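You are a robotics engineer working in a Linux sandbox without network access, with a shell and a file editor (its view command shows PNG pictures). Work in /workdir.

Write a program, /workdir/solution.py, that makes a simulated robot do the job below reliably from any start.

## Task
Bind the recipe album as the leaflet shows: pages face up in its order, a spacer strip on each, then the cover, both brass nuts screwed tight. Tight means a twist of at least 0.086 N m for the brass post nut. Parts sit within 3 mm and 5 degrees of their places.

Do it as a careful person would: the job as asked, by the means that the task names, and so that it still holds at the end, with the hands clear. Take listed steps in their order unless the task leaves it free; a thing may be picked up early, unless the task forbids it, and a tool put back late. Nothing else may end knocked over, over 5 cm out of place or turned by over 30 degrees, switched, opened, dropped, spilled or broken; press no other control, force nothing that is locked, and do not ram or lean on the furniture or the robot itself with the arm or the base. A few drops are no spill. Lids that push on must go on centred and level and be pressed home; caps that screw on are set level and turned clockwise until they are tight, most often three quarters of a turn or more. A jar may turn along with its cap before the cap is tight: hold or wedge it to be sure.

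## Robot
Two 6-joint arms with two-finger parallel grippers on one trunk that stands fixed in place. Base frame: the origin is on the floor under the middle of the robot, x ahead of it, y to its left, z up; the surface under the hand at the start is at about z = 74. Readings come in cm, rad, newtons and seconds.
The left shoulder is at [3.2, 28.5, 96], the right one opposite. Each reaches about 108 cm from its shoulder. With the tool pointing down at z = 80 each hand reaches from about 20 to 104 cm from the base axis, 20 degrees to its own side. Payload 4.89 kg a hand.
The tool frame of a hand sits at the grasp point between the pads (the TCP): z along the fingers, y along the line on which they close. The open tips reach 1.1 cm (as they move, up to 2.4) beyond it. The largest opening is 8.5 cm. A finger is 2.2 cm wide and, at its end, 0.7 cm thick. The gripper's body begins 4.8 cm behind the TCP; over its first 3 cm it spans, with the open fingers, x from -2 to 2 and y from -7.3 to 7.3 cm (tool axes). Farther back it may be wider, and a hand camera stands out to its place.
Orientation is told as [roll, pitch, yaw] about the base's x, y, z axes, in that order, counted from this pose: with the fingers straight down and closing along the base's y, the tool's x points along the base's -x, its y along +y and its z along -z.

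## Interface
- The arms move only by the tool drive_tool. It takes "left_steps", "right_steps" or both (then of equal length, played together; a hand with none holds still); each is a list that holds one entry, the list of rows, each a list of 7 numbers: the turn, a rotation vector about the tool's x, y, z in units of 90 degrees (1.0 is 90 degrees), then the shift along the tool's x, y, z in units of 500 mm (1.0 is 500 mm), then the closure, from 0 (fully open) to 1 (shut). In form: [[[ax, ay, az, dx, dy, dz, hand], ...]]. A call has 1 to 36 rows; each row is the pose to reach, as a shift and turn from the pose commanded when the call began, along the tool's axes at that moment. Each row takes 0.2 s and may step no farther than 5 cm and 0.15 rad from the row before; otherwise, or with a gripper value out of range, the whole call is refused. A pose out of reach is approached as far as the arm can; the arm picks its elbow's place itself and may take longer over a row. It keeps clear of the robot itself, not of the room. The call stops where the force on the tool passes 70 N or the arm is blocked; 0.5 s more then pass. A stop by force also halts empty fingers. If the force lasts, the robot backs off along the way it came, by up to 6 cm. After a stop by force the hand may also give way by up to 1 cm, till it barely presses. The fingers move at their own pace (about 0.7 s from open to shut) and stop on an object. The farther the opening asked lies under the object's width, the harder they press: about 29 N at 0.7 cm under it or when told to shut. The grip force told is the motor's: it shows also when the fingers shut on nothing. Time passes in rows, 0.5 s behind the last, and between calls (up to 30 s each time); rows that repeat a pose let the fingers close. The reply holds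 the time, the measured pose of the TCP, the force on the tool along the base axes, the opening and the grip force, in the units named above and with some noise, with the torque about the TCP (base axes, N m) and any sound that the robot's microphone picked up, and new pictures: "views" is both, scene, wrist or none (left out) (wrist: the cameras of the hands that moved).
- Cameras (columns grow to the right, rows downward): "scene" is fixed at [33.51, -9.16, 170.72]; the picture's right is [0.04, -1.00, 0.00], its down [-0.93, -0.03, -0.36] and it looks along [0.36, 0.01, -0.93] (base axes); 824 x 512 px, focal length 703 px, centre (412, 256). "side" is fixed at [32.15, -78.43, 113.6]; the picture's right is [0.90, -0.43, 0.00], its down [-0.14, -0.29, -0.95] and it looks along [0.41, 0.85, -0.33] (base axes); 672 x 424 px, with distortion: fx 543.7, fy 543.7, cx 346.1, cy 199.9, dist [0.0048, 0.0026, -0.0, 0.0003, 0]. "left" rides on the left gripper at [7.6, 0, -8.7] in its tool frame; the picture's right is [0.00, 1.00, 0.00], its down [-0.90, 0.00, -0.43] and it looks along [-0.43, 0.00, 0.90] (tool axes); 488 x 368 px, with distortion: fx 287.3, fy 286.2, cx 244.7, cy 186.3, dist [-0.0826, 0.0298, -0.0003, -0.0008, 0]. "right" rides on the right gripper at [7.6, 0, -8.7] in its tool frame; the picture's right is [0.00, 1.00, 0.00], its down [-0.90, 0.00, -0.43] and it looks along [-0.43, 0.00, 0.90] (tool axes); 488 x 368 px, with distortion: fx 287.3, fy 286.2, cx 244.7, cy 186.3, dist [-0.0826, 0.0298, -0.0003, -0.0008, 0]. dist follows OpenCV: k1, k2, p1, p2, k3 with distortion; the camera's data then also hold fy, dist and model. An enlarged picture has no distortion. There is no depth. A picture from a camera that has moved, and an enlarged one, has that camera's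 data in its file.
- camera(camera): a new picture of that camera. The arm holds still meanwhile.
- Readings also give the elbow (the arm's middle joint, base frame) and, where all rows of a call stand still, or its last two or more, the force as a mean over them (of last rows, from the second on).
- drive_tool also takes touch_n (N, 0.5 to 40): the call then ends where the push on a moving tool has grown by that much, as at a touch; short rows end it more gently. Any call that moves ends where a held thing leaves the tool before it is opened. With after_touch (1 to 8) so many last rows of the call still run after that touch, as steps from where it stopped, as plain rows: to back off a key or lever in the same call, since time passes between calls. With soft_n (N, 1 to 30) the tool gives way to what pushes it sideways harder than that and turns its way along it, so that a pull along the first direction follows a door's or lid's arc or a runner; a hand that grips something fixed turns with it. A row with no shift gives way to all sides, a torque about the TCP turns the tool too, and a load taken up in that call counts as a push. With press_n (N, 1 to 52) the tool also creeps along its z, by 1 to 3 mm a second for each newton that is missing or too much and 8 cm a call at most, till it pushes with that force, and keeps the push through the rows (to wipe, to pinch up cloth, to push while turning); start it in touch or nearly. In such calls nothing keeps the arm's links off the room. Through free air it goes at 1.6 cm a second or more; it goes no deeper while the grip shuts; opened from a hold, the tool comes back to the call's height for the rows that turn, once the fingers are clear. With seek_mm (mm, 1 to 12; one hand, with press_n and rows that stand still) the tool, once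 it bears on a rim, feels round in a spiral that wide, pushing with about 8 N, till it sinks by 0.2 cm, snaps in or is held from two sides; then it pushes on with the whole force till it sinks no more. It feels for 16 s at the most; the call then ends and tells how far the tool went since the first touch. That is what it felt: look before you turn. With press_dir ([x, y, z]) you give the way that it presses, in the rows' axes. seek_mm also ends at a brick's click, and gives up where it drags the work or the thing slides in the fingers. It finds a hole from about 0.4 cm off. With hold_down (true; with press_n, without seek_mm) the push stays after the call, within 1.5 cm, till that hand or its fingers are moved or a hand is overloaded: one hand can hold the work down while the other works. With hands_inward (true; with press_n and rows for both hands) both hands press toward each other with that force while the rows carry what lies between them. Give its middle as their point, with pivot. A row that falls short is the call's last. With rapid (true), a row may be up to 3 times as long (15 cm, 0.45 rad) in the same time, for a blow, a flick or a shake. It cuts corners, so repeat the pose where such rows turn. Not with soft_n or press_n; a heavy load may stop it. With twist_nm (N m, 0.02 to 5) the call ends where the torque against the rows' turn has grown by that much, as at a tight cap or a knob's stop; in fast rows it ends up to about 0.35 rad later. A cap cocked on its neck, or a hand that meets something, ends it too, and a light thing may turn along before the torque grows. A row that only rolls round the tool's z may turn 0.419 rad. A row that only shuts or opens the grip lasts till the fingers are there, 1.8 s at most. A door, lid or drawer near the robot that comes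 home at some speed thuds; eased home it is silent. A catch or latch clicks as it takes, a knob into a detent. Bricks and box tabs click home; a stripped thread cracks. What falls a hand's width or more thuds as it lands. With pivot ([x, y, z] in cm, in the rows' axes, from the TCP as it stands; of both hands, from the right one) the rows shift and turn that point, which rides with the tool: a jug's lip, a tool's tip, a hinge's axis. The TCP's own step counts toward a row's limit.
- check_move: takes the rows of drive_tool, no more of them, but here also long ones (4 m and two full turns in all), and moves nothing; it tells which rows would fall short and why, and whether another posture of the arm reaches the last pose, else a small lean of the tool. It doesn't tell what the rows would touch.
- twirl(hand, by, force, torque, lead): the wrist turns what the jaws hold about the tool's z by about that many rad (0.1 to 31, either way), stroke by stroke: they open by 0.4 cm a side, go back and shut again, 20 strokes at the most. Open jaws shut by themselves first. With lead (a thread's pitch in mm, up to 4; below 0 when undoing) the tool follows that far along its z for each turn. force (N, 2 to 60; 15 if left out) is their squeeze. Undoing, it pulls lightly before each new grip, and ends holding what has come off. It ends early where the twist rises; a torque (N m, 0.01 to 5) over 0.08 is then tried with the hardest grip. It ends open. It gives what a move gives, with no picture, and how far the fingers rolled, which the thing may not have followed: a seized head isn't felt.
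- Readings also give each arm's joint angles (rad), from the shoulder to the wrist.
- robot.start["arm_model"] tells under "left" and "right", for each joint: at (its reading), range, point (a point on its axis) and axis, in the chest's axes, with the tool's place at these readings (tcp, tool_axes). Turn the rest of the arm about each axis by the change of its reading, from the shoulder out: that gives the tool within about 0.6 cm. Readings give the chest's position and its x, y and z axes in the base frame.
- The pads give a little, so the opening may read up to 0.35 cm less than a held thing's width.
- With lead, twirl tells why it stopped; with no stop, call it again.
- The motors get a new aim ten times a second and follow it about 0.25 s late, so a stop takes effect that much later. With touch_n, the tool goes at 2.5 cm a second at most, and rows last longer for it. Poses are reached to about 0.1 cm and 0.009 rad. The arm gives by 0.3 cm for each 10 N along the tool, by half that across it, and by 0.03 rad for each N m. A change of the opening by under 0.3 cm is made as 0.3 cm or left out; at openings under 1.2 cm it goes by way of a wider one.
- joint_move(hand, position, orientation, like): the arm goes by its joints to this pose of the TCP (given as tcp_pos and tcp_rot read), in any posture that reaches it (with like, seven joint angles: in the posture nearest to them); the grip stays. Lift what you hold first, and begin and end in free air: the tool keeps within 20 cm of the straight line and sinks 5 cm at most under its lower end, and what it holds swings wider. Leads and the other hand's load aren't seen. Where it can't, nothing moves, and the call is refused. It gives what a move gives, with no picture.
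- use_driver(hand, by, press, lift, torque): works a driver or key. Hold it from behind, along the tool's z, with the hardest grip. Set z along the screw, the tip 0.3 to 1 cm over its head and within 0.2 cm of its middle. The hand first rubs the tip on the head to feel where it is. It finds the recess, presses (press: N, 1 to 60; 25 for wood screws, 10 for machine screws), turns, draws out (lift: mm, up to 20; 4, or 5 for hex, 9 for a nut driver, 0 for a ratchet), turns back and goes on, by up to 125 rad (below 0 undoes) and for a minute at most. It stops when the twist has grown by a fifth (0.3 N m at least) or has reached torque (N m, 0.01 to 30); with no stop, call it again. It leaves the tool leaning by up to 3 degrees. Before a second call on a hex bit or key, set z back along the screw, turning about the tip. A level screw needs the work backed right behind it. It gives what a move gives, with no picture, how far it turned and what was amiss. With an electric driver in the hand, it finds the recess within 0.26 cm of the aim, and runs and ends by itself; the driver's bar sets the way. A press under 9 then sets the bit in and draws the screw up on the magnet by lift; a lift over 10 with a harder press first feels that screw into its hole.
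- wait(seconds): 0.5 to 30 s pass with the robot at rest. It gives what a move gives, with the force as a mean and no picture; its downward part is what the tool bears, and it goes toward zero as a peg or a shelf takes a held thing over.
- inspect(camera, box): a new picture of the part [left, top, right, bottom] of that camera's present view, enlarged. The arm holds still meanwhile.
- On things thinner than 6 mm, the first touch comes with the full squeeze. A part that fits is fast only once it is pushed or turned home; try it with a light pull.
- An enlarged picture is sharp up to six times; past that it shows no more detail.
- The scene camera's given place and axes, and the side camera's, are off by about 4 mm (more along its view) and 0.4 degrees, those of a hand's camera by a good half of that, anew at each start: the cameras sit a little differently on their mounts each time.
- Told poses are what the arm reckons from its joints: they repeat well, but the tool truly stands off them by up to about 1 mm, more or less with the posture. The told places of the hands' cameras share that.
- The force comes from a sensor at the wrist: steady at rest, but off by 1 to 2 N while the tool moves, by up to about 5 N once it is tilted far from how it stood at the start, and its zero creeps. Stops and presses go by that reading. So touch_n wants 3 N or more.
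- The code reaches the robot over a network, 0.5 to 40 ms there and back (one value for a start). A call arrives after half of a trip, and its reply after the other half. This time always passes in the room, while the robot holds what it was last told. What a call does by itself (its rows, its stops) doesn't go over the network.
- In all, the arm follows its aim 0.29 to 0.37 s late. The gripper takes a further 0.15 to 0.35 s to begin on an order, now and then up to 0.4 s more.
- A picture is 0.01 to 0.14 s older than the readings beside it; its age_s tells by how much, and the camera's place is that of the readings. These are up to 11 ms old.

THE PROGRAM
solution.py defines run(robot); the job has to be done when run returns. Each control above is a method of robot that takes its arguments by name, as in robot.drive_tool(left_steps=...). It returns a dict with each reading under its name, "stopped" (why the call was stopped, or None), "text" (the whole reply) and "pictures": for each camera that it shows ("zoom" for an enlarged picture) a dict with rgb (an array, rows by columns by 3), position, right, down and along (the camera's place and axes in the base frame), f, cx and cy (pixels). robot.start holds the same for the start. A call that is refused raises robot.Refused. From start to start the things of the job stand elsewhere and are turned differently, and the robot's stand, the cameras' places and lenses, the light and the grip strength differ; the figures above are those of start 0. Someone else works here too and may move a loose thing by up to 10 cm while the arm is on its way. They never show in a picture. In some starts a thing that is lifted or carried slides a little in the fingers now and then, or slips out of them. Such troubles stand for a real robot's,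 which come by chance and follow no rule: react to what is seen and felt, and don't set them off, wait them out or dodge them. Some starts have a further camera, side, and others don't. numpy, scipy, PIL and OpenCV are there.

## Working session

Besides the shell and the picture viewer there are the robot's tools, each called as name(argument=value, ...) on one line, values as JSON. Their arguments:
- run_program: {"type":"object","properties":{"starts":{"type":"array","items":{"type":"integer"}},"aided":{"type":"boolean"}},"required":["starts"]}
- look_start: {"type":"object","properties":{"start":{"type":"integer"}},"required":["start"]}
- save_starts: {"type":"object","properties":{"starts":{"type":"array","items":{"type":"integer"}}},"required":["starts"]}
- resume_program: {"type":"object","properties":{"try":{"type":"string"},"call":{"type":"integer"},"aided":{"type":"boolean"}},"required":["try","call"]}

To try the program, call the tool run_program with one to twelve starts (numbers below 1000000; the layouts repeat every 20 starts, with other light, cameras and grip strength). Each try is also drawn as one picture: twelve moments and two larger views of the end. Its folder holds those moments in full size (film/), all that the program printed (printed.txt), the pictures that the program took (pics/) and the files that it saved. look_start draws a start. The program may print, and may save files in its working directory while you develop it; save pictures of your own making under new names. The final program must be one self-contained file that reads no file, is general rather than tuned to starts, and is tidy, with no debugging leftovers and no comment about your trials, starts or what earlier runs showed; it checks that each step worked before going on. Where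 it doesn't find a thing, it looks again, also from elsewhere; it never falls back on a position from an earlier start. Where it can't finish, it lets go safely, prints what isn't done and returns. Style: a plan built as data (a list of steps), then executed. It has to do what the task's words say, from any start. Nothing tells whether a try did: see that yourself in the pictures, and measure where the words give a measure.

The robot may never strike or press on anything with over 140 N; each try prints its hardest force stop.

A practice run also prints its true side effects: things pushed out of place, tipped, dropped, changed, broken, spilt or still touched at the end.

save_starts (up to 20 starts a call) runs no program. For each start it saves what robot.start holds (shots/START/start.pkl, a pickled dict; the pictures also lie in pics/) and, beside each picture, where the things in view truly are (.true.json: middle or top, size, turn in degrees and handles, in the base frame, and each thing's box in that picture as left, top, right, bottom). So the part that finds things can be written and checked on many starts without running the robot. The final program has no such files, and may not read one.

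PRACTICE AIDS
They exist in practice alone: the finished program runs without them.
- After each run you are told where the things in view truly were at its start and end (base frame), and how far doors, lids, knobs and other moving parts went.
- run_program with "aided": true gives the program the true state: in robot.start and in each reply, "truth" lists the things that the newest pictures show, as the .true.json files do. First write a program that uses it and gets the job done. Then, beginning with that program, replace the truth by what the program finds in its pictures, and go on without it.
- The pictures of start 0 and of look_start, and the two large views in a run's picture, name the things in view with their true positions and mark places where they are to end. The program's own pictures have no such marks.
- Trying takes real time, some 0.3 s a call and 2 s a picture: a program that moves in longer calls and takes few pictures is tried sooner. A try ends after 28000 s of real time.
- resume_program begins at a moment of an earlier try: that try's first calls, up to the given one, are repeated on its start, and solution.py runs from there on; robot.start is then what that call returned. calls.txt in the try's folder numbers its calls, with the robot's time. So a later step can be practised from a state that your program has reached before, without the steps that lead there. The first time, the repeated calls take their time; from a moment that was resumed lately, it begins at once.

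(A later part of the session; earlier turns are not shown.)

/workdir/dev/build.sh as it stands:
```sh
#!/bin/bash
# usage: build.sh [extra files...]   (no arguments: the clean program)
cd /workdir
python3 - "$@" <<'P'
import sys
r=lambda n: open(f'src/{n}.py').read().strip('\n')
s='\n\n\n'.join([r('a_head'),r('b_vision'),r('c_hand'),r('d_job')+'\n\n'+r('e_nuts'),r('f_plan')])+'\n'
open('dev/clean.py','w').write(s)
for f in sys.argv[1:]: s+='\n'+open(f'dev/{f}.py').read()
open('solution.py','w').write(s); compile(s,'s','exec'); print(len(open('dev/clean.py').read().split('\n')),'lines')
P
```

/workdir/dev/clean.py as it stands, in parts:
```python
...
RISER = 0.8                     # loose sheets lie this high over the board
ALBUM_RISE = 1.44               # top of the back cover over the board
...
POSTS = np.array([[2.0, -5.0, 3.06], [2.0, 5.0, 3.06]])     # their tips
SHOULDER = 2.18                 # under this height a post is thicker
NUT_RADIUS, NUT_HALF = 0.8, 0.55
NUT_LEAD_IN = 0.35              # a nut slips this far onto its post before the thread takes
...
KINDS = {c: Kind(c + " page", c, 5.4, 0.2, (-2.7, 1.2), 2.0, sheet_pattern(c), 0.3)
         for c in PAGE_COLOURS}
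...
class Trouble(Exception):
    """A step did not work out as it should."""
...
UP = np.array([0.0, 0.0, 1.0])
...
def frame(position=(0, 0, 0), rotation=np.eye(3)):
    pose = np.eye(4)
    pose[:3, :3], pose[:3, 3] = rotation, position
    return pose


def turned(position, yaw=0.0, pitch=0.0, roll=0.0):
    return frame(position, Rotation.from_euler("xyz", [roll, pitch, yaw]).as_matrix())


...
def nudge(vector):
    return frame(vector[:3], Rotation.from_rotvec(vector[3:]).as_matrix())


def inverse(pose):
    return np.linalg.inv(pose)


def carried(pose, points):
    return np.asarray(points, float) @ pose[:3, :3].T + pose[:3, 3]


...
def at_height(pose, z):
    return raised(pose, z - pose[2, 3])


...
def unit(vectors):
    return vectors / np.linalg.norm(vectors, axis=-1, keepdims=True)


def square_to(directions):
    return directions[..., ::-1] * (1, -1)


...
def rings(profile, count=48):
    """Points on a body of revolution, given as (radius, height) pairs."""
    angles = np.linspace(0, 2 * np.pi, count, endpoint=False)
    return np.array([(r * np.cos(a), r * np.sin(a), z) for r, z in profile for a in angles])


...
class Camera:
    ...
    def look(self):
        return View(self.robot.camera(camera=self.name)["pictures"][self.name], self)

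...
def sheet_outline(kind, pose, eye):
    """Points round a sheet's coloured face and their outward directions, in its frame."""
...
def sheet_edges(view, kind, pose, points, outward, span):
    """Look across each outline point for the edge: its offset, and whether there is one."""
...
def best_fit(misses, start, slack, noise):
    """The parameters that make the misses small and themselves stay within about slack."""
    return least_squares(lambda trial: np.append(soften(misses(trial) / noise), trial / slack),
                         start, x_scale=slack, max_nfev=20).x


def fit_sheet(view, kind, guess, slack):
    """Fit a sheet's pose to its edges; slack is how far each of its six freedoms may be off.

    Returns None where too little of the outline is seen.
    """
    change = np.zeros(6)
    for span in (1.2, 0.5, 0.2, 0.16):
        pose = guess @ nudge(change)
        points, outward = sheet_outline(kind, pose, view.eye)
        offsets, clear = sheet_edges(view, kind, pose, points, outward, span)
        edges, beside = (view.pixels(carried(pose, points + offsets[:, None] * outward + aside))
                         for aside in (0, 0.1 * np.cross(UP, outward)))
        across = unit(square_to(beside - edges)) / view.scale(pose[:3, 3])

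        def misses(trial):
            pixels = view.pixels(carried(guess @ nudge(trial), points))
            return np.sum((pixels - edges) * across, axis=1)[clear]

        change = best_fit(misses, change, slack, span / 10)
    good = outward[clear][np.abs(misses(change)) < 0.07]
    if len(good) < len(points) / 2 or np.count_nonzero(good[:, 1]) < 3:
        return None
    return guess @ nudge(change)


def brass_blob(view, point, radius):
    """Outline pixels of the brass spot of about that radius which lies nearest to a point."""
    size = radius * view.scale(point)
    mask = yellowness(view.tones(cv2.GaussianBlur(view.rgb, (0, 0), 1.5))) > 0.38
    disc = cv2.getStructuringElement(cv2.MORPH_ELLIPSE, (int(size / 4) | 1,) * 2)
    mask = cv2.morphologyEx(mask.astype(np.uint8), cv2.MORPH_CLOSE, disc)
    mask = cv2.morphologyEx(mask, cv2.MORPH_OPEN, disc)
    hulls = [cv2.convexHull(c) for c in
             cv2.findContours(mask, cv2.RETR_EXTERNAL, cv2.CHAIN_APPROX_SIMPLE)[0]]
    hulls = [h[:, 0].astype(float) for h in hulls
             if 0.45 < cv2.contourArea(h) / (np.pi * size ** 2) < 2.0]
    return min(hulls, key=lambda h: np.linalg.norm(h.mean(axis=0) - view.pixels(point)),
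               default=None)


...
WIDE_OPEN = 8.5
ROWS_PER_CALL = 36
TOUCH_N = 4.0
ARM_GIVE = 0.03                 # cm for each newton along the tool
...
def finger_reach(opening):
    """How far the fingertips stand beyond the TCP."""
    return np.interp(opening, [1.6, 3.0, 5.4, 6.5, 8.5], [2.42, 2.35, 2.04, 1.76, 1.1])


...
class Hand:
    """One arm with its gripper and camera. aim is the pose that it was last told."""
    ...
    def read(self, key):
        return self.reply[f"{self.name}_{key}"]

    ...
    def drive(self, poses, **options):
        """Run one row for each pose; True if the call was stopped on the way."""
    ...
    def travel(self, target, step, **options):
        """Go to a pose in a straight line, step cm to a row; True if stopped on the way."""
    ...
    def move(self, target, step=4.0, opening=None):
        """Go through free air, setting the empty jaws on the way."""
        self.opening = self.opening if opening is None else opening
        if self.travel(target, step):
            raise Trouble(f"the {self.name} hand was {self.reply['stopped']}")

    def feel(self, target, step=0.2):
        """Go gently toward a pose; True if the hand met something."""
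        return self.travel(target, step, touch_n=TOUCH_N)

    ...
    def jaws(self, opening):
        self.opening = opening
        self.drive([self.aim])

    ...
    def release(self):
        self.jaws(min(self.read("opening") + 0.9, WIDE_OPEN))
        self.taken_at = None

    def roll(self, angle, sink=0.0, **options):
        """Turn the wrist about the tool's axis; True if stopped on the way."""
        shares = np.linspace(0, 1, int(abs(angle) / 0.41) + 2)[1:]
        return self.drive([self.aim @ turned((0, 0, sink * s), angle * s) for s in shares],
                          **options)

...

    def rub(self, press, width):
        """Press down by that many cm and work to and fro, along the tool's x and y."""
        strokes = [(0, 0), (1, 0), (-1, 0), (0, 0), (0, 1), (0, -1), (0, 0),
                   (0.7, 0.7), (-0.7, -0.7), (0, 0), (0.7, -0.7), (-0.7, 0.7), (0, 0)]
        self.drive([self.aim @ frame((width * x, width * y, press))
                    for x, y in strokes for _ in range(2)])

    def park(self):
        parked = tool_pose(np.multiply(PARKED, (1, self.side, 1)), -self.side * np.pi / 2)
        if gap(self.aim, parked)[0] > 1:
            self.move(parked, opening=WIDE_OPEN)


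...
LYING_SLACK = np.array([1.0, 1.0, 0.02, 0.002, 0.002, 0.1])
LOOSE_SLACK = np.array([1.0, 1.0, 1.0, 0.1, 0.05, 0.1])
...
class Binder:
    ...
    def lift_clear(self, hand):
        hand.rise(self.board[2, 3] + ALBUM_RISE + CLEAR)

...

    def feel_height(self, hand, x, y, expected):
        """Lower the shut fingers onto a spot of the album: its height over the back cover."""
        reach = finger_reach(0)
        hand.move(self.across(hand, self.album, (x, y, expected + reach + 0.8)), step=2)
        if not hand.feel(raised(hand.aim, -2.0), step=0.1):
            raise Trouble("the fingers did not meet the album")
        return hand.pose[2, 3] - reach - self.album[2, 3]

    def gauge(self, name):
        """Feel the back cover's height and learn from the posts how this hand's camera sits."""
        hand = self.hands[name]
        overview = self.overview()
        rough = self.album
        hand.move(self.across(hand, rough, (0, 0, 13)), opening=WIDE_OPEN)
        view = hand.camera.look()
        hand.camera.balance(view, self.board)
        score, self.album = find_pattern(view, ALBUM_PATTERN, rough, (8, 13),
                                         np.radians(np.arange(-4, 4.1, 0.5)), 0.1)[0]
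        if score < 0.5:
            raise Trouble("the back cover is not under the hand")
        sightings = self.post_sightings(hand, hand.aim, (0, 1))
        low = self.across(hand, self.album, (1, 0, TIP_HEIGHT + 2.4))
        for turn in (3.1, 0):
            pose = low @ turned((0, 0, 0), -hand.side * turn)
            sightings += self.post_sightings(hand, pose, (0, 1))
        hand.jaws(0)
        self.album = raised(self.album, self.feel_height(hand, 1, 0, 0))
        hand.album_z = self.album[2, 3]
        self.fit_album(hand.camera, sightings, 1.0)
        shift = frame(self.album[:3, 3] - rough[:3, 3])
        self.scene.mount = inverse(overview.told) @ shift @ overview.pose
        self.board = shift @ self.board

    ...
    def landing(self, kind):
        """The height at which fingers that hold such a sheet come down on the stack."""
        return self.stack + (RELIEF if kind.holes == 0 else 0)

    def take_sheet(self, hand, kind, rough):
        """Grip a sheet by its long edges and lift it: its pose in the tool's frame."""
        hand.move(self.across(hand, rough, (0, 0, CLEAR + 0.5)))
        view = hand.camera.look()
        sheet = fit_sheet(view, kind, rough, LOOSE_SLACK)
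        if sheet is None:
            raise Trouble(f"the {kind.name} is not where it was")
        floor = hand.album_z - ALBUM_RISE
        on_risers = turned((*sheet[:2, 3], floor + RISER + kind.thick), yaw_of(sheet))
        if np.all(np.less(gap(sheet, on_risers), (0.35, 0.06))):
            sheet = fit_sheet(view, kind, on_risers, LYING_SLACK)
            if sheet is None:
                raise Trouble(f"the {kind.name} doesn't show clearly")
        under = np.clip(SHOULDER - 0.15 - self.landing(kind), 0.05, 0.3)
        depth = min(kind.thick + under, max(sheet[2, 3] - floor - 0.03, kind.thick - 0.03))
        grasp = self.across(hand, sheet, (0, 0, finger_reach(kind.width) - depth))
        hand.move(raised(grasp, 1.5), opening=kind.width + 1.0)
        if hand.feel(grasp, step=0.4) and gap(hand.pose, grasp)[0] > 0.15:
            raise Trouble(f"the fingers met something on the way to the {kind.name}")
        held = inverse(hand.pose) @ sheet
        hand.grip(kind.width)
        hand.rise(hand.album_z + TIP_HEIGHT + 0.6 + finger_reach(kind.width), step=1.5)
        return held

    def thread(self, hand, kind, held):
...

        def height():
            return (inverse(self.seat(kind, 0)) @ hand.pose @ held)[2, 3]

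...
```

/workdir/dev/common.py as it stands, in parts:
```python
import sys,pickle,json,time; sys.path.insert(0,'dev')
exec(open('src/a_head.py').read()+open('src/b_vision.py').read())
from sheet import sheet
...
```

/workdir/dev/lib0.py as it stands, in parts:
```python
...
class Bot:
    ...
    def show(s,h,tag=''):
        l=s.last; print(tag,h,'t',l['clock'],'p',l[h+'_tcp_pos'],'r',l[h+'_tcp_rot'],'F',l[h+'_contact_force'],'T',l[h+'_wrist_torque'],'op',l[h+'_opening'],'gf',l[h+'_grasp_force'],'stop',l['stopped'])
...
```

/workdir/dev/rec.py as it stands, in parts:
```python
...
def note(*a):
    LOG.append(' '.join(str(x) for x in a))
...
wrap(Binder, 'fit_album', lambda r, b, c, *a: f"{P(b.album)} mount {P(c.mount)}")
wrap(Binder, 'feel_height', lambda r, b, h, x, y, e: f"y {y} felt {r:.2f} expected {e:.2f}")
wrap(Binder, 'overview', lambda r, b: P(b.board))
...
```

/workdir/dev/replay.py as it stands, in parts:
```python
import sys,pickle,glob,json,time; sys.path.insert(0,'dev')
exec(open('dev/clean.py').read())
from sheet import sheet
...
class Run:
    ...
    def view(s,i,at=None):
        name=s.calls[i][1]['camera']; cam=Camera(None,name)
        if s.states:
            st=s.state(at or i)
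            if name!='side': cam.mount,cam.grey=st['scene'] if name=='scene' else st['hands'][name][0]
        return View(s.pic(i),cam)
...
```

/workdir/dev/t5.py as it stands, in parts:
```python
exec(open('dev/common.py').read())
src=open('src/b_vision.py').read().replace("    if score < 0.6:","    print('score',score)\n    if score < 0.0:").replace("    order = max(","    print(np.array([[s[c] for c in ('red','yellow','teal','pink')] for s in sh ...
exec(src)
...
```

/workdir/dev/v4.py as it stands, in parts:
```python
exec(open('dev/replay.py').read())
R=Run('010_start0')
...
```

View /workdir/dev/a1.png

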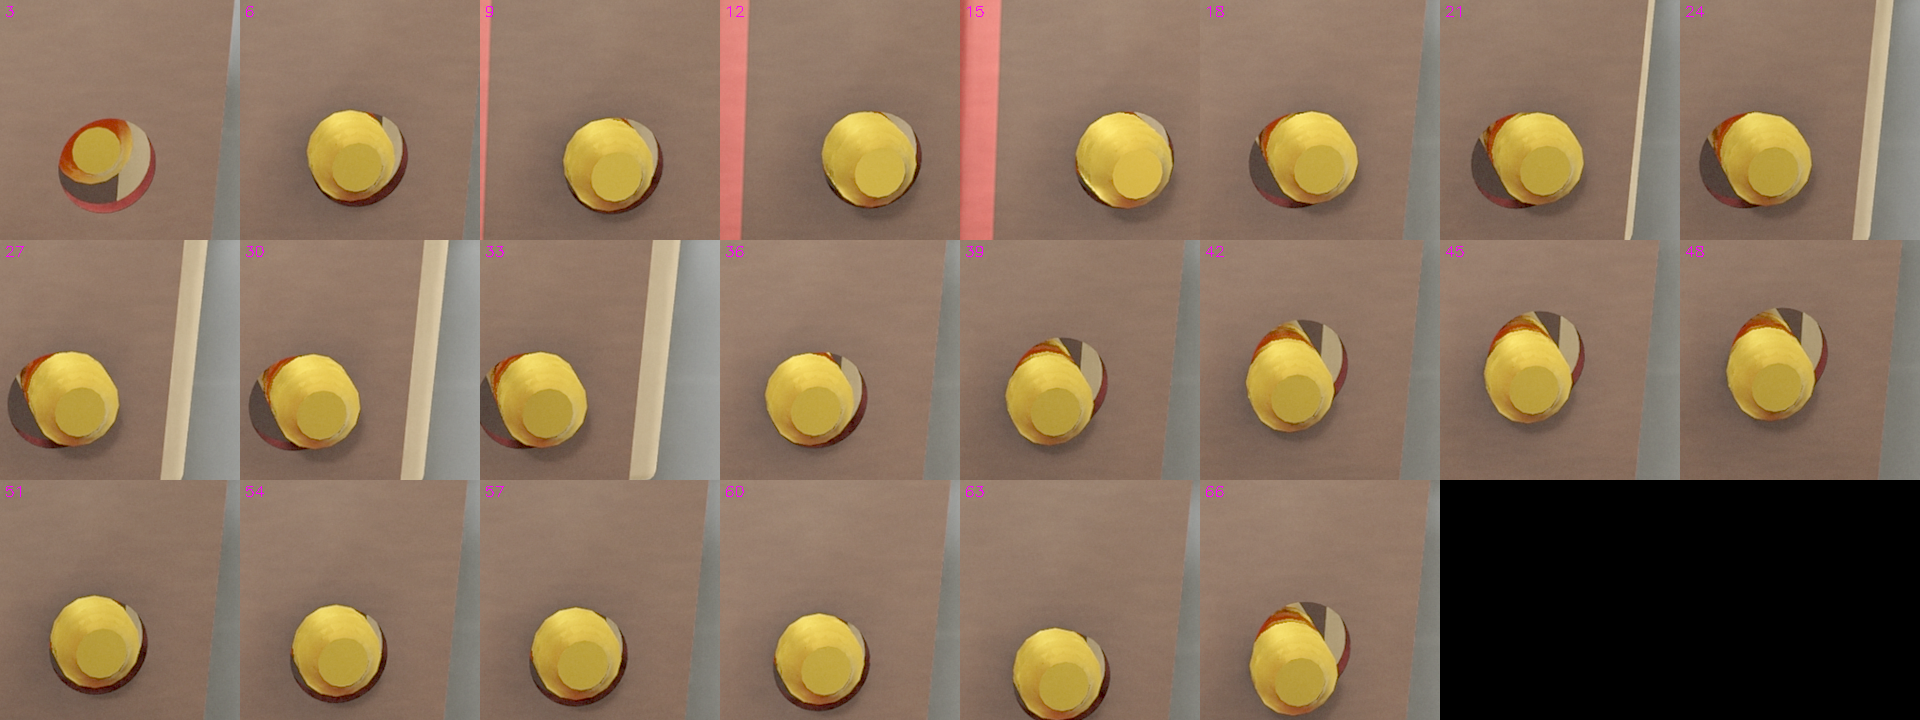

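```bash
cd /workdir && cat > dev/x1.py <<'E'
def dev_run(robot):
    h=Hand(robot,'left'); h.opening=4.6
    base=at_height(h.aim,80.8)
    def go(ds,n=2): h.drive([frame((*d,0))@base for d in ds for _ in range(n)])
    h.move(base,step=0.15)
    for stir in (1,0):
      for d in [(.2,0),(-.2,0),(0,.2),(0,-.2),(.2,.2),(-.2,.2),(.2,-.2),(-.2,-.2)][:8 if stir else 4]:
        note('d',d,'stir',stir)
        go([d,(0,0)],3)
        if stir: go([(.1,0),(0,.1),(-.1,0),(0,-.1),(.1,0),(0,0)])
        h.travel(at_height(base,80.25),0.1,touch_n=3)
        h.move(base,step=0.2)
E
dev/build.sh rec x1
```

```text
1181 lines
```

resume_program(try="009_start0", call=63)

```text
start 0: the program ran to its end; ended at 192 s after 45 calls; force stops 0; side effects: ra red is still touched; picture: runs/011_start0/film.png
truly, at the start (base frame, cm): red recipe page middle [77.7, 19.0, 76.1], turned -90.0 degrees; spacer strip middle [60.5, -4.0, 76.0], turned -90.0 degrees; yellow recipe page middle [77.7, -27.0, 76.1], turned -90.0 degrees; spacer strip middle [56.0, -4.0, 76.0], turned -90.0 degrees; teal recipe page middle [58.3, 19.0, 76.1], turned -90.0 degrees; spacer strip middle [60.5, -27.0, 76.0], turned -90.0 degrees; pink recipe page middle [68.0, 19.0, 76.1], turned -90.0 degrees; spacer strip middle [56.0, -27.0, 76.0], turned -90.0 degrees; album title cover middle [68.5, -27.0, 76.0], turned -90.0 degrees; brass post nut middle [75.0, -14.4, 75.6], turned 31.0 degrees; brass post nut middle [76.9, -3.2, 75.6], turned 61.0 degrees; album back cover middle [69.0, -4.0, 77.9], turned -90.0 degrees; grey project board middle [68.0, -4.0, 75.5], turned -90.0 degrees
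truly, at the end (base frame, cm): red recipe page middle [69.1, -4.1, 79.3], turned -90.0 degrees; spacer strip middle [60.5, -4.0, 76.0], turned -90.0 degrees; yellow recipe page middle [77.7, -27.0, 76.1], turned -90.0 degrees; spacer strip middle [56.0, -4.0, 76.0], turned -90.0 degrees; teal recipe page middle [58.3, 19.0, 76.1], turned -90.0 degrees; spacer strip middle [60.5, -27.0, 76.0], turned -90.0 degrees; pink recipe page middle [68.0, 19.0, 76.1], turned -90.0 degrees; spacer strip middle [56.0, -27.0, 76.0], turned -90.0 degrees; album title cover middle [68.5, -27.0, 76.0], turned -90.0 degrees; brass post nut middle [75.0, -14.4, 75.6], turned 31.0 degrees; brass post nut middle [76.9, -3.2, 75.6], turned 61.0 degrees; album back cover middle [69.0, -4.1, 77.9], turned -90.0 degrees; grey project board middle [68.0, -4.0, 75.5], turned -90.0 degrees; album leaflet middle [95.2, 1.5, 87.3], turned -88.0 degrees
clock 191.6 real 140 calls 46
```

```bash
cd /workdir && cut -c1-160 runs/011_start0/log.txt | sed 's/dev_run//; s/stopped in//'
```

```text
  #1 101.8 l .move p[69.04, -3.92, 80.84] r[-0.002, 0.002, -1.585] F[-0.6, 0.2, -0.2] T[-0.03, -0.09, 0.0] op 5.39 
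d (0.2, 0) stir 1
  #2 103.7 l .go p[69.03, -3.92, 80.83] r[-0.002, 0.002, -1.585] F[-0.3, 0.4, -0.3] T[-0.06, -0.04, -0.02] op 5.39 
  #3 106.8 l .go p[69.02, -3.92, 80.81] r[-0.002, 0.002, -1.585] F[-0.3, 0.4, -0.7] T[-0.07, -0.04, -0.02] op 5.39 
  #4 109.0 l run. p[69.04, -3.92, 80.25] r[-0.002, 0.002, -1.585] F[-0.2, 0.7, -0.3] T[-0.1, -0.01, -0.01] op 5.39 
  #5 110.5 l .move p[69.02, -3.92, 80.83] r[-0.002, 0.002, -1.585] F[-0.1, 0.8, -0.8] T[-0.11, -0.01, -0.02] op 5.39 
d (-0.2, 0) stir 1
  #6 112.3 l .go p[69.03, -3.92, 80.82] r[-0.002, 0.002, -1.585] F[-0.4, 1.0, -0.3] T[-0.15, -0.04, 0.0] op 5.39 
  #7 115.5 l .go p[69.01, -3.93, 80.8] r[-0.002, 0.002, -1.585] F[-0.1, 0.3, -0.1] T[-0.06, 0.0, -0.01] op 5.39 
  #8 117.6 l run. p[69.04, -3.94, 80.26] r[-0.002, 0.002, -1.585] F[-0.4, 0.7, -0.2] T[-0.11, -0.04, 0.01] op 5.39 
  #9 119.1 l .move p[69.03, -3.96, 80.83] r[-0.002, 0.002, -1.585] F[0.1, 0.4, -0.6] T[-0.07, 0.02, -0.01] op 5.39 
d (0, 0.2) stir 1
  #10 121.0 l .go p[69.04, -3.96, 80.83] r[-0.002, 0.002, -1.585] F[-0.4, 0.6, -0.3] T[-0.08, -0.06, 0.0] op 5.39 
  #11 124.1 l .go p[69.04, -3.95, 80.81] r[-0.002, 0.002, -1.585] F[0.0, 0.3, -0.1] T[-0.06, 0.0, 0.0] op 5.39 
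  #12 126.2 l run. p[69.03, -3.94, 80.25] r[-0.002, 0.002, -1.585] F[-0.4, 0.1, -0.4] T[-0.04, -0.06, 0.0] op 5.39 
  #13 127.7 l .move p[69.05, -3.93, 80.78] r[-0.002, 0.002, -1.585] F[-0.1, 0.8, -0.4] T[-0.13, -0.02, -0.01] op 5.39 
d (0, -0.2) stir 1
  #14 129.6 l .go p[69.05, -3.93, 80.79] r[-0.002, 0.002, -1.585] F[-0.2, 0.8, -0.3] T[-0.12, -0.03, -0.01] op 5.39 
  #15 132.7 l .go p[69.03, -3.93, 80.79] r[-0.002, 0.002, -1.585] F[-0.3, 0.3, -0.1] T[-0.04, -0.04, -0.01] op 5.39 
  #16 134.8 l run. p[69.02, -3.95, 80.27] r[-0.002, 0.002, -1.585] F[0.2, 0.3, -0.2] T[-0.06, 0.02, 0.0] op 5.39 
  #17 136.3 l .move p[69.03, -3.94, 80.82] r[-0.002, 0.002, -1.585] F[0.2, 0.0, -0.7] T[-0.01, 0.02, -0.01] op 5.39 
d (0.2, 0.2) stir 1
  #18 138.2 l .go p[69.04, -3.91, 80.8] r[-0.002, 0.002, -1.585] F[0.2, 0.5, -0.3] T[-0.08, 0.03, -0.02] op 5.39 
  #19 141.3 l .go p[69.01, -3.92, 80.79] r[-0.002, 0.002, -1.585] F[-0.2, 0.8, -0.4] T[-0.12, -0.02, 0.0] op 5.39 
  #20 143.4 l run. p[69.03, -3.93, 80.29] r[-0.002, 0.002, -1.585] F[0.2, 0.4, -0.2] T[-0.06, 0.03, -0.01] op 5.39 
  #21 144.9 l .move p[69.02, -3.93, 80.83] r[-0.002, 0.002, -1.585] F[0.0, 0.2, -0.3] T[-0.03, -0.01, -0.01] op 5.39 
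d (-0.2, 0.2) stir 1
  #22 146.8 l .go p[69.04, -3.94, 80.83] r[-0.002, 0.002, -1.585] F[-0.4, 0.9, 0.0] T[-0.12, -0.05, 0.0] op 5.39 
  #23 149.9 l .go p[69.01, -3.93, 80.82] r[-0.002, 0.002, -1.585] F[0.2, 0.9, -0.5] T[-0.14, 0.05, -0.02] op 5.39 
  #24 152.0 l run. p[69.0, -3.93, 80.28] r[-0.002, 0.002, -1.585] F[-0.5, 0.3, -0.7] T[-0.05, -0.07, 0.0] op 5.39 
  #25 153.5 l .move p[69.03, -3.92, 80.82] r[-0.002, 0.002, -1.585] F[0.2, 0.2, -0.2] T[-0.05, 0.04, -0.02] op 5.39 
d (0.2, -0.2) stir 1
  #26 155.4 l .go p[69.03, -3.92, 80.81] r[-0.002, 0.002, -1.585] F[0.0, 0.7, 0.0] T[-0.1, 0.01, 0.0] op 5.39 
  #27 158.5 l .go p[69.04, -3.92, 80.79] r[-0.002, 0.002, -1.585] F[0.0, 0.5, -0.3] T[-0.09, 0.0, -0.01] op 5.39 
  #28 160.6 l run. p[69.04, -3.94, 80.28] r[-0.002, 0.002, -1.585] F[0.2, 0.4, -0.6] T[-0.07, 0.02, 0.0] op 5.39 
  #29 162.1 l .move p[69.04, -3.91, 80.77] r[-0.002, 0.002, -1.585] F[-0.4, 0.5, -0.8] T[-0.1, -0.07, -0.02] op 5.39 
d (-0.2, -0.2) stir 1
  #30 164.0 l .go p[69.01, -3.91, 80.79] r[-0.002, 0.002, -1.585] F[0.0, 0.6, -0.4] T[-0.1, 0.0, 0.0] op 5.39 
  #31 167.1 l .go p[69.08, -3.87, 80.79] r[-0.002, 0.002, -1.585] F[-0.4, 0.7, -0.4] T[-0.11, -0.06, -0.02] op 5.39 
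  #32 169.2 l run. p[69.02, -3.92, 80.28] r[-0.002, 0.002, -1.585] F[0.0, 0.2, -0.8] T[-0.03, 0.0, 0.01] op 5.39 
  #33 170.7 l .move p[69.03, -3.93, 80.81] r[-0.002, 0.002, -1.585] F[-0.1, 0.7, -0.8] T[-0.12, 0.0, -0.03] op 5.39 
d (0.2, 0) stir 0
  #34 172.6 l .go p[69.01, -3.93, 80.8] r[-0.002, 0.002, -1.585] F[-0.3, 0.8, -0.3] T[-0.12, -0.03, -0.01] op 5.39 
  #35 174.7 l run. p[69.02, -3.92, 80.27] r[-0.002, 0.002, -1.585] F[-0.4, 0.4, -0.4] T[-0.04, -0.05, -0.01] op 5.39 
  #36 176.2 l .move p[69.05, -3.9, 80.8] r[-0.002, 0.002, -1.585] F[-0.6, 0.7, -0.2] T[-0.12, -0.08, -0.02] op 5.39 
d (-0.2, 0) stir 0
  #37 178.2 l .go p[69.08, -3.9, 80.81] r[-0.002, 0.002, -1.585] F[-0.6, 0.3, -0.3] T[-0.06, -0.05, -0.02] op 5.39 
  #38 180.1 l run. p[69.07, -3.92, 80.47] r[-0.002, 0.002, -1.585] F[-0.4, 0.2, 0.7] T[-0.06, -0.05, -0.01] op 5.39 STOP  row 7 (left hand): th
  #39 181.4 l .move p[69.07, -3.9, 80.82] r[-0.002, 0.002, -1.585] F[-0.1, 0.6, -0.6] T[-0.11, -0.02, -0.02] op 5.39 
d (0, 0.2) stir 0
  #40 183.3 l .go p[69.07, -3.9, 80.81] r[-0.002, 0.002, -1.585] F[-0.3, 0.7, -0.5] T[-0.11, -0.06, -0.01] op 5.39 
  #41 185.3 l run. p[69.07, -3.94, 80.45] r[-0.002, 0.002, -1.585] F[-0.2, 0.7, 0.5] T[-0.14, -0.04, 0.01] op 5.39 STOP  row 7 (left hand): the
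  #42 186.6 l .move p[69.08, -3.93, 80.81] r[-0.002, 0.002, -1.585] F[-0.4, 0.7, 0.0] T[-0.12, -0.07, -0.02] op 5.39 
d (0, -0.2) stir 0
  #43 188.5 l .go p[69.08, -3.94, 80.82] r[-0.002, 0.002, -1.585] F[-0.8, 0.4, -0.7] T[-0.07, -0.12, 0.0] op 5.39 
  #44 190.3 l run. p[69.1, -3.91, 80.48] r[-0.002, 0.002, -1.585] F[-0.4, 0.8, 0.2] T[-0.13, -0.06, -0.01] op 5.39 STOP  row 6 (left hand): the
  #45 191.6 l .move p[69.1, -3.93, 80.81] r[-0.002, 0.002, -1.585] F[-0.3, 0.3, -0.6] T[-0.04, -0.03, -0.01] op 5.39 
```

```bash
cd /workdir && python3 - <<'E'
s=open('src/b_vision.py').read()
a=s.index('def fit_sheet'); b=s.index('def brass_blob')
s=s[:a]+'''def fit_sheet(view, kind, guess, slack, ends=(-1, 1)):
    """Fit a sheet's pose to its edges; None where too little of them or of these ends is seen.

    slack is how far each of its six freedoms may be off. A seventh is the number of pixels
    by which a bright thing looks larger than it is.
    """
    def misses(trial):
        pixels = view.pixels(carried(guess @ nudge(trial[:6]), points))
        return (np.sum((pixels - edges) * across, axis=1) + trial[6])[clear] / scale

    change, scale = np.zeros(7), view.scale(guess[:3, 3])
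    for span in (1.2, 0.5, 0.2, 0.16):
        pose = guess @ nudge(change[:6])
        points, outward = sheet_outline(kind, pose, view.eye)
        offsets, clear = sheet_edges(view, kind, pose, points, outward, span)
        edges, beside = (view.pixels(carried(pose, points + offsets[:, None] * outward + aside))
                         for aside in (0, 0.1 * np.cross(outward, UP)))
        across = unit(square_to(beside - edges))
        change = best_fit(misses, change, np.append(slack, 0.3), span / 6)
    good = outward[clear][np.abs(misses(change)) < 0.08]
    if len(good) < len(points) / 2 or any(np.sum(good[:, 1] == end) < 2 for end in ends):
        return None
    return guess @ nudge(change[:6])


'''+s[b:]
open('src/b_vision.py','w').write(s)

s=open('src/c_hand.py').read()
a=s.index('    def rub('); b=s.index('    def park')
s=s[:a]+'''    def stir(self, radii, press=0.0):
        """Go round the aim once at each radius and back to it, that many cm deeper."""
        corners = [*rings([(radius, 0) for radius in radii], 4), (radii[-1], 0, 0), (0, 0, 0)]
        self.drive([self.aim @ frame((x, y, press)) for x, y, _ in corners for _ in range(2)])

'''+s[b:]
s=s.replace("TOUCH_N = 4.0","TOUCH_N = 3.5")
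open('src/c_hand.py','w').write(s)

s=open('src/d_job.py').read()
a=s.index("        sheet = fit_sheet(view, kind, rough, LOOSE_SLACK)"); b=s.index("        under = np.clip(")
s=s[:a]+'''        floor = hand.album_z - ALBUM_RISE
        fits = [fit_sheet(view, kind, at_height(rough, floor + rise + kind.thick), slack)
                for rise, slack in ((RISER, LYING_SLACK), (0, LYING_SLACK), (RISER, LOOSE_SLACK))]
        sheet = next((fit for fit in fits if fit is not None), None)
        if sheet is None:
            raise Trouble(f"the {kind.name} is not where it was")
'''+s[b:]
a=s.index("        def height():")
s=s[:a]+'''        def lower_to(height):
            target = self.seat(kind, height) @ inverse(held)
            return not hand.feel(target, step=0.15) or hand.pose[2, 3] < target[2, 3] + 0.1

        for radius in (PLAY, 2 * PLAY, 2 * PLAY, None):
            if lower_to(SHOULDER + 0.25):
                break
            if radius is None:
                raise Trouble(f"the {kind.name} did not go over the posts")
            hand.stir([radius], press=0.1)
        under = finger_reach(kind.width) - held[2, 3] - kind.thick
        for _ in range(3):
            hand.stir([PLAY])
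            if lower_to(self.landing(kind) + max(under, 0)):
                break
            hand.move(self.seat(kind, SHOULDER + 0.25) @ inverse(held), step=0.3)
        hand.release()

    def check_layer(self, hand, kind):
        """See that the sheet is on both posts, and rub it down where it hangs on a shoulder."""
        seat = self.seat(kind, self.stack)
        self.lift_clear(hand)
        hand.jaws(WIDE_OPEN)
        sheet = fit_sheet(hand.camera.look(), kind, seat, LOOSE_SLACK / 2, ends=())
        holes = np.array([(kind.holes, y, 0) for y in POSTS[:, 1]])
        if sheet is None or np.abs(carried(inverse(seat) @ sheet, holes) - holes)[:, 0].max() > 0.45:
            raise Trouble(f"the {kind.name} is not on the posts")
        hand.jaws(0)
        top = self.stack + kind.thick
        for _ in range(4):
            seated = True
            for y in (-3.2, 3.2):
                if self.feel_height(hand, POSTS[0, 0], y, SHOULDER + 0.8, top) > top + 0.09:
                    hand.stir([2 * PLAY, PLAY], press=0.1)
                    seated = False
            if seated:
                return
        raise Trouble(f"the {kind.name} does not go down")
'''
a=s.index("    def feel_height"); b=s.index("    def gauge")
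s=s[:a]+'''    def feel_height(self, hand, x, y, free, expected):
        """Lower the shut fingers onto a spot of the album, from a height that is free there.

        All heights are over the back cover; returns that of the spot.
        """
        reach = finger_reach(0)
        start, end = (self.across(hand, self.album, (x, y, height + reach))
                      for height in (free, expected - 1))
        hand.rise(start[2, 3])
        hand.move(start)
        if not hand.feel(end):
            raise Trouble("the fingers did not meet the album")
        return hand.pose[2, 3] - reach - self.album[2, 3]

'''+s[b:]
s=s.replace("self.feel_height(hand, 1, 0, 0)","self.feel_height(hand, 1, 0, 1.2, 0)")
open('src/d_job.py','w').write(s)
s=open('src/a_head.py').read()
s=s.replace("NUT_RADIUS, NUT_HALF =","PLAY = 0.1                      # a stir this wide centres the posts' thin ends in the holes\nNUT_RADIUS, NUT_HALF =")
open('src/a_head.py','w').write(s)
E
sed -i "s/lambda r, v, k, g, s: f\"{k.name}/lambda r, v, k, g, s: f\"{k.name} zs{s[2]}/" dev/rec.py
dev/build.sh rec only_sheets; cat > dev/v3.py <<'E'
exec(open('dev/replay.py').read().replace("exec(open('dev/clean.py').read())","exec(open('dev/clean.py').read().replace('    good = outward[clear]','    print(change); good = outward[clear]'))"))
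R=Run('009_start0'); v=R.view(98); k=KINDS['strip']
for z,sl in ((76.18,LYING_SLACK),(75.38,LYING_SLACK),(76.18,LOOSE_SLACK)):
    f=fit_sheet(v,k,turned((61,-3.8,z),0.007),sl); print(None if f is None else f[:3,3])
E
python3 dev/v3.py
```

```text
1185 lines
[-0.47 -0.09 -0.01 -0.    0.   -0.01  0.44]
[60.53 -3.89 76.17]
[-0.49 -0.04  0.   -0.    0.   -0.01  0.94]
None
[-0.47 -0.1   0.22 -0.03  0.   -0.01  0.32]
[60.53 -3.9  76.4 ]
```

```bash
cd /workdir && cat > dev/only_nuts.py <<'E'
ATTEMPTS = 2
def quick(b, post):
    h = b.screwing; h.roll(5.0, 0.06); h.release()
def dev_plan(plan): return [s._replace(action=quick) if 'screw' in s.aim else s for s in plan if 'lay' not in s.aim and 'tighten' not in s.aim]
E
dev/build.sh rec only_nuts
```

```text
1185 lines
```

run_program(starts=[2,4,16,18,19], aided=true)

```text
start 2: the program ran to its end; ended at 28 s after 21 calls; force stops 0; side effects: ra back is still touched; picture: runs/012_start2/film.png
truly, at the start (base frame, cm): red recipe page middle [72.7, 14.0, 76.1], turned -90.0 degrees; spacer strip middle [55.5, -9.0, 76.0], turned -90.0 degrees; yellow recipe page middle [72.7, -32.0, 76.1], turned -90.0 degrees; spacer strip middle [51.0, -9.0, 76.0], turned -90.0 degrees; teal recipe page middle [53.3, 14.0, 76.1], turned -90.0 degrees; spacer strip middle [55.5, -32.0, 76.0], turned -90.0 degrees; pink recipe page middle [63.0, 14.0, 76.1], turned -90.0 degrees; spacer strip middle [51.0, -32.0, 76.0], turned -90.0 degrees; album title cover middle [63.5, -32.0, 76.0], turned -90.0 degrees; brass post nut middle [71.3, 2.0, 75.6], turned -8.0 degrees; brass post nut middle [80.6, 1.7, 74.5], turned -114.0 degrees; album back cover middle [64.0, -9.0, 77.9], turned -90.0 degrees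; grey project board middle [63.0, -9.0, 75.5], turned -90.0 degrees
truly, at the end (base frame, cm): red recipe page middle [72.7, 14.0, 76.1], turned -90.0 degrees; spacer strip middle [55.5, -9.0, 76.0], turned -90.0 degrees; yellow recipe page middle [72.7, -32.0, 76.1], turned -90.0 degrees; spacer strip middle [51.0, -9.0, 76.0], turned -90.0 degrees; teal recipe page middle [53.3, 14.0, 76.1], turned -90.0 degrees; spacer strip middle [55.5, -32.0, 76.0], turned -90.0 degrees; pink recipe page middle [63.0, 14.0, 76.1], turned -90.0 degrees; spacer strip middle [51.0, -32.0, 76.0], turned -90.0 degrees; album title cover middle [63.5, -32.0, 76.0], turned -90.0 degrees; brass post nut middle [71.3, 2.0, 75.6], turned -8.0 degrees; brass post nut middle [80.6, 1.7, 74.5], turned -114.0 degrees; album back cover middle [64.0, -9.0, 77.9], turned -90.0 degrees; grey project board middle [63.0, -9.0, 75.5], turned -90.0 degrees; album leaflet middle [92.0, 4.1, 87.3], turned -88.0 degrees
_run(robot): _run(robot)
                        ~~~~^^^^^^^
  File "solution.py", line 1176, in run
    undone = execute(binder, PREPARATION)
  File "solution.py", line 1246, in execute
    return _execute(binder, [logged(s) for s in dev_plan(plan)])
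  File "solution.py", line 1164, in execute
    step.action(binder, *step.arguments)
    ~~~~~~~~~~~^^^^^^^^^^^^^^^^^^^^^^^^^
  File "solution.py", line 1243, in action
    try: return step.action(b, *a)
                ~~~~~~~~~~~^^^^^^^
  File "solution.py", line 828, in gauge
    self.album = raised(self.album, self.feel_height(hand, 1, 0, 1.2, 0))
                                    ~~~~~~~~~~~~~~~~^^^^^^^^^^^^^^^^^^^^
  File "solution.py", line 1219, in w
    r = f(*a, **k); note('    >', name, show(r, *a)); return r
                                        ~~~~^^^^^^^
TypeError: <lambda>() takes 6 positional arguments but 7 were given

clock 28.5 real 28 calls 22

start 4: the program ran to its end; ended at 29 s after 21 calls; force stops 0; side effects: ra back is still touched; picture: runs/012_start4/film.png
truly, at the start (base frame, cm): red recipe page middle [72.7, 24.0, 76.1], turned -90.0 degrees; spacer strip middle [55.5, 1.0, 76.0], turned -90.0 degrees; yellow recipe page middle [72.7, -22.0, 76.1], turned -90.0 degrees; spacer strip middle [51.0, 1.0, 76.0], turned -90.0 degrees; teal recipe page middle [53.3, 24.0, 76.1], turned -90.0 degrees; spacer strip middle [55.5, -22.0, 76.0], turned -90.0 degrees; pink recipe page middle [63.0, 24.0, 76.1], turned -90.0 degrees; spacer strip middle [51.0, -22.0, 76.0], turned -90.0 degrees; album title cover middle [63.5, -22.0, 76.0], turned -90.0 degrees; brass post nut middle [63.1, -9.4, 75.6], turned 180.0 degrees; brass post nut middle [79.7, 9.2, 74.8], turned 93.0 degrees; album back cover middle [64.0, 1.0, 77.9], turned -90.0 degrees; grey project board middle [63.0, 1.0, 75.5], turned -90.0 degrees; album leaflet middle [92.2, 0.3, 87.3], turned -90.0 degrees
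truly, at the end (base frame, cm): red recipe page middle [72.7, 24.0, 76.1], turned -90.0 degrees; spacer strip middle [55.5, 1.0, 76.0], turned -90.0 degrees; yellow recipe page middle [72.7, -22.0, 76.1], turned -90.0 degrees; spacer strip middle [51.0, 1.0, 76.0], turned -90.0 degrees; teal recipe page middle [53.3, 24.0, 76.1], turned -90.0 degrees; spacer strip middle [55.5, -22.0, 76.0], turned -90.0 degrees; pink recipe page middle [63.0, 24.0, 76.1], turned -90.0 degrees; spacer strip middle [51.0, -22.0, 76.0], turned -90.0 degrees; album title cover middle [63.5, -22.0, 76.0], turned -90.0 degrees; brass post nut middle [63.1, -9.4, 75.6], turned 180.0 degrees; brass post nut middle [79.7, 9.2, 74.8], turned 93.0 degrees; album back cover middle [64.0, 1.0, 77.9], turned -90.0 degrees; grey project board middle [63.0, 1.0, 75.5], turned -90.0 degrees; album leaflet middle [92.2, 0.3, 87.3], turned -90.0 degrees
_run(robot): _run(robot)
                        ~~~~^^^^^^^
  File "solution.py", line 1176, in run
    undone = execute(binder, PREPARATION)
  File "solution.py", line 1246, in execute
    return _execute(binder, [logged(s) for s in dev_plan(plan)])
  File "solution.py", line 1164, in execute
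    step.action(binder, *step.arguments)
    ~~~~~~~~~~~^^^^^^^^^^^^^^^^^^^^^^^^^
  File "solution.py", line 1243, in action
    try: return step.action(b, *a)
                ~~~~~~~~~~~^^^^^^^
  File "solution.py", line 828, in gauge
    self.album = raised(self.album, self.feel_height(hand, 1, 0, 1.2, 0))
                                    ~~~~~~~~~~~~~~~~^^^^^^^^^^^^^^^^^^^^
  File "solution.py", line 1219, in w
    r = f(*a, **k); note('    >', name, show(r, *a)); return r
                                        ~~~~^^^^^^^
TypeError: <lambda>() takes 6 positional arguments but 7 were given

clock 29.1 real 29 calls 22

start 16: the program ran to its end; ended at 29 s after 21 calls; force stops 0; side effects: ra back is still touched; picture: runs/012_start16/film.png
truly, at the start (base frame, cm): red recipe page middle [82.7, 29.0, 76.1], turned -90.0 degrees; spacer strip middle [65.5, 6.0, 76.0], turned -90.0 degrees; yellow recipe page middle [82.7, -17.0, 76.1], turned -90.0 degrees; spacer strip middle [61.0, 6.0, 76.0], turned -90.0 degrees; teal recipe page middle [63.3, 29.0, 76.1], turned -90.0 degrees; spacer strip middle [65.5, -17.0, 76.0], turned -90.0 degrees; pink recipe page middle [73.0, 29.0, 76.1], turned -90.0 degrees; spacer strip middle [61.0, -17.0, 76.0], turned -90.0 degrees; album title cover middle [73.5, -17.0, 76.0], turned -90.0 degrees; brass post nut middle [81.3, 7.6, 75.6], turned 89.0 degrees; brass post nut middle [89.5, -1.1, 74.5], turned 46.0 degrees; album back cover middle [74.0, 6.0, 77.9], turned -90.0 degrees; grey project board middle [73.0, 6.0, 75.5], turned -90.0 degrees
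truly, at the end (base frame, cm): red recipe page middle [82.7, 29.0, 76.1], turned -90.0 degrees; spacer strip middle [65.5, 6.0, 76.0], turned -90.0 degrees; yellow recipe page middle [82.7, -17.0, 76.1], turned -90.0 degrees; spacer strip middle [61.0, 6.0, 76.0], turned -90.0 degrees; teal recipe page middle [63.3, 29.0, 76.1], turned -90.0 degrees; spacer strip middle [65.5, -17.0, 76.0], turned -90.0 degrees; pink recipe page middle [73.0, 29.0, 76.1], turned -90.0 degrees; spacer strip middle [61.0, -17.0, 76.0], turned -90.0 degrees; album title cover middle [73.5, -17.0, 76.0], turned -90.0 degrees; brass post nut middle [81.3, 7.6, 75.6], turned 89.0 degrees; brass post nut middle [89.5, -1.1, 74.5], turned 46.0 degrees; album back cover middle [74.0, 6.0, 77.9], turned -90.0 degrees; grey project board middle [73.0, 6.0, 75.5], turned -90.0 degrees; album leaflet middle [102.0, 6.0, 87.3], turned -90.0 degrees
_run(robot): _run(robot)
                        ~~~~^^^^^^^
  File "solution.py", line 1176, in run
    undone = execute(binder, PREPARATION)
  File "solution.py", line 1246, in execute
    return _execute(binder, [logged(s) for s in dev_plan(plan)])
  File "solution.py", line 1164, in execute
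    step.action(binder, *step.arguments)
    ~~~~~~~~~~~^^^^^^^^^^^^^^^^^^^^^^^^^
  File "solution.py", line 1243, in action
    try: return step.action(b, *a)
                ~~~~~~~~~~~^^^^^^^
  File "solution.py", line 828, in gauge
    self.album = raised(self.album, self.feel_height(hand, 1, 0, 1.2, 0))
                                    ~~~~~~~~~~~~~~~~^^^^^^^^^^^^^^^^^^^^
  File "solution.py", line 1219, in w
    r = f(*a, **k); note('    >', name, show(r, *a)); return r
                                        ~~~~^^^^^^^
TypeError: <lambda>() takes 6 positional arguments but 7 were given

clock 29.1 real 29 calls 22

start 18: the program ran to its end; ended at 30 s after 21 calls; force stops 0; side effects: ra back is still touched; picture: runs/012_start18/film.png
truly, at the start (base frame, cm): red recipe page middle [82.7, 19.0, 76.1], turned -90.0 degrees; spacer strip middle [65.5, -4.0, 76.0], turned -90.0 degrees; yellow recipe page middle [82.7, -27.0, 76.1], turned -90.0 degrees; spacer strip middle [61.0, -4.0, 76.0], turned -90.0 degrees; teal recipe page middle [63.3, 19.0, 76.1], turned -90.0 degrees; spacer strip middle [65.5, -27.0, 76.0], turned -90.0 degrees; pink recipe page middle [73.0, 19.0, 76.1], turned -90.0 degrees; spacer strip middle [61.0, -27.0, 76.0], turned -90.0 degrees; album title cover middle [73.5, -27.0, 76.0], turned -90.0 degrees; brass post nut middle [90.9, 12.9, 74.8], turned -10.0 degrees; brass post nut middle [87.8, -9.9, 75.6], turned -172.0 degrees; album back cover middle [74.0, -4.0, 77.9], turned -90.0 degrees; grey project board middle [73.0, -4.0, 75.5], turned -90.0 degrees
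truly, at the end (base frame, cm): red recipe page middle [82.7, 19.0, 76.1], turned -90.0 degrees; spacer strip middle [65.5, -4.0, 76.0], turned -90.0 degrees; yellow recipe page middle [82.7, -27.0, 76.1], turned -90.0 degrees; spacer strip middle [61.0, -4.0, 76.0], turned -90.0 degrees; teal recipe page middle [63.3, 19.0, 76.1], turned -90.0 degrees; spacer strip middle [65.5, -27.0, 76.0], turned -90.0 degrees; pink recipe page middle [73.0, 19.0, 76.1], turned -90.0 degrees; spacer strip middle [61.0, -27.0, 76.0], turned -90.0 degrees; album title cover middle [73.5, -27.0, 76.0], turned -90.0 degrees; brass post nut middle [90.9, 12.9, 74.8], turned -10.0 degrees; brass post nut middle [87.8, -9.9, 75.6], turned -172.0 degrees; album back cover middle [74.0, -4.0, 77.9], turned -90.0 degrees; grey project board middle [73.0, -4.0, 75.5], turned -90.0 degrees; album leaflet middle [101.4, -4.7, 87.3], turned -90.0 degrees
_run(robot): _run(robot)
                        ~~~~^^^^^^^
  File "solution.py", line 1176, in run
    undone = execute(binder, PREPARATION)
  File "solution.py", line 1246, in execute
    return _execute(binder, [logged(s) for s in dev_plan(plan)])
  File "solution.py", line 1164, in execute
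    step.action(binder, *step.arguments)
    ~~~~~~~~~~~^^^^^^^^^^^^^^^^^^^^^^^^^
  File "solution.py", line 1243, in action
    try: return step.action(b, *a)
                ~~~~~~~~~~~^^^^^^^
  File "solution.py", line 828, in gauge
    self.album = raised(self.album, self.feel_height(hand, 1, 0, 1.2, 0))
                                    ~~~~~~~~~~~~~~~~^^^^^^^^^^^^^^^^^^^^
  File "solution.py", line 1219, in w
    r = f(*a, **k); note('    >', name, show(r, *a)); return r
                                        ~~~~^^^^^^^
TypeError: <lambda>() takes 6 positional arguments but 7 were given

clock 29.9 real 29 calls 22

start 19: the program ran to its end; ended at 28 s after 21 calls; force stops 0; side effects: ra back is still touched; picture: runs/012_start19/film.png
truly, at the start (base frame, cm): red recipe page middle [82.7, 34.0, 76.1], turned -90.0 degrees; spacer strip middle [65.5, 11.0, 76.0], turned -90.0 degrees; yellow recipe page middle [82.7, -12.0, 76.1], turned -90.0 degrees; spacer strip middle [61.0, 11.0, 76.0], turned -90.0 degrees; teal recipe page middle [63.3, 34.0, 76.1], turned -90.0 degrees; spacer strip middle [65.5, -12.0, 76.0], turned -90.0 degrees; pink recipe page middle [73.0, 34.0, 76.1], turned -90.0 degrees; spacer strip middle [61.0, -12.0, 76.0], turned -90.0 degrees; album title cover middle [73.5, -12.0, 76.0], turned -90.0 degrees; brass post nut middle [91.8, 30.1, 74.8], turned 48.0 degrees; brass post nut middle [81.5, 1.9, 75.6], turned 150.0 degrees; album back cover middle [74.0, 11.0, 77.9], turned -90.0 degrees; grey project board middle [73.0, 11.0, 75.5], turned -90.0 degrees
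truly, at the end (base frame, cm): red recipe page middle [82.7, 34.0, 76.1], turned -90.0 degrees; spacer strip middle [65.5, 11.0, 76.0], turned -90.0 degrees; yellow recipe page middle [82.7, -12.0, 76.1], turned -90.0 degrees; spacer strip middle [61.0, 11.0, 76.0], turned -90.0 degrees; teal recipe page middle [63.3, 34.0, 76.1], turned -90.0 degrees; spacer strip middle [65.5, -12.0, 76.0], turned -90.0 degrees; pink recipe page middle [73.0, 34.0, 76.1], turned -90.0 degrees; spacer strip middle [61.0, -12.0, 76.0], turned -90.0 degrees; album title cover middle [73.5, -12.0, 76.0], turned -90.0 degrees; brass post nut middle [91.8, 30.1, 74.8], turned 48.0 degrees; brass post nut middle [81.5, 1.9, 75.6], turned 150.0 degrees; album back cover middle [74.0, 11.0, 77.9], turned -90.0 degrees; grey project board middle [73.0, 11.0, 75.5], turned -90.0 degrees; album leaflet middle [101.9, 11.2, 87.3], turned -91.0 degrees
_run(robot): _run(robot)
                        ~~~~^^^^^^^
  File "solution.py", line 1176, in run
    undone = execute(binder, PREPARATION)
  File "solution.py", line 1246, in execute
    return _execute(binder, [logged(s) for s in dev_plan(plan)])
  File "solution.py", line 1164, in execute
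    step.action(binder, *step.arguments)
    ~~~~~~~~~~~^^^^^^^^^^^^^^^^^^^^^^^^^
  File "solution.py", line 1243, in action
    try: return step.action(b, *a)
                ~~~~~~~~~~~^^^^^^^
  File "solution.py", line 828, in gauge
    self.album = raised(self.album, self.feel_height(hand, 1, 0, 1.2, 0))
                                    ~~~~~~~~~~~~~~~~^^^^^^^^^^^^^^^^^^^^
  File "solution.py", line 1219, in w
    r = f(*a, **k); note('    >', name, show(r, *a)); return r
                                        ~~~~^^^^^^^
TypeError: <lambda>() takes 6 positional arguments but 7 were given

clock 27.7 real 26 calls 22
```

```bash
cd /workdir && python3 - <<'E'
s=open('dev/rec.py').read()
s=s.replace("""        r = f(*a, **k); note('    >', name, show(r, *a)); return r""","""        r = f(*a, **k)
        try: note('    >', name, show(r, *a))
        except Exception as e: note('    >', name, 'show failed', e)
        return r""").replace("lambda r, b, h, x, y, e:","lambda r, b, h, x, y, f, e:").replace("[-900:]","[-200:]")
open('dev/rec.py','w').write(s)
E
dev/build.sh rec only_nuts; rm -rf runs/012_* runs/008_*
```

```text
1185 lines
```

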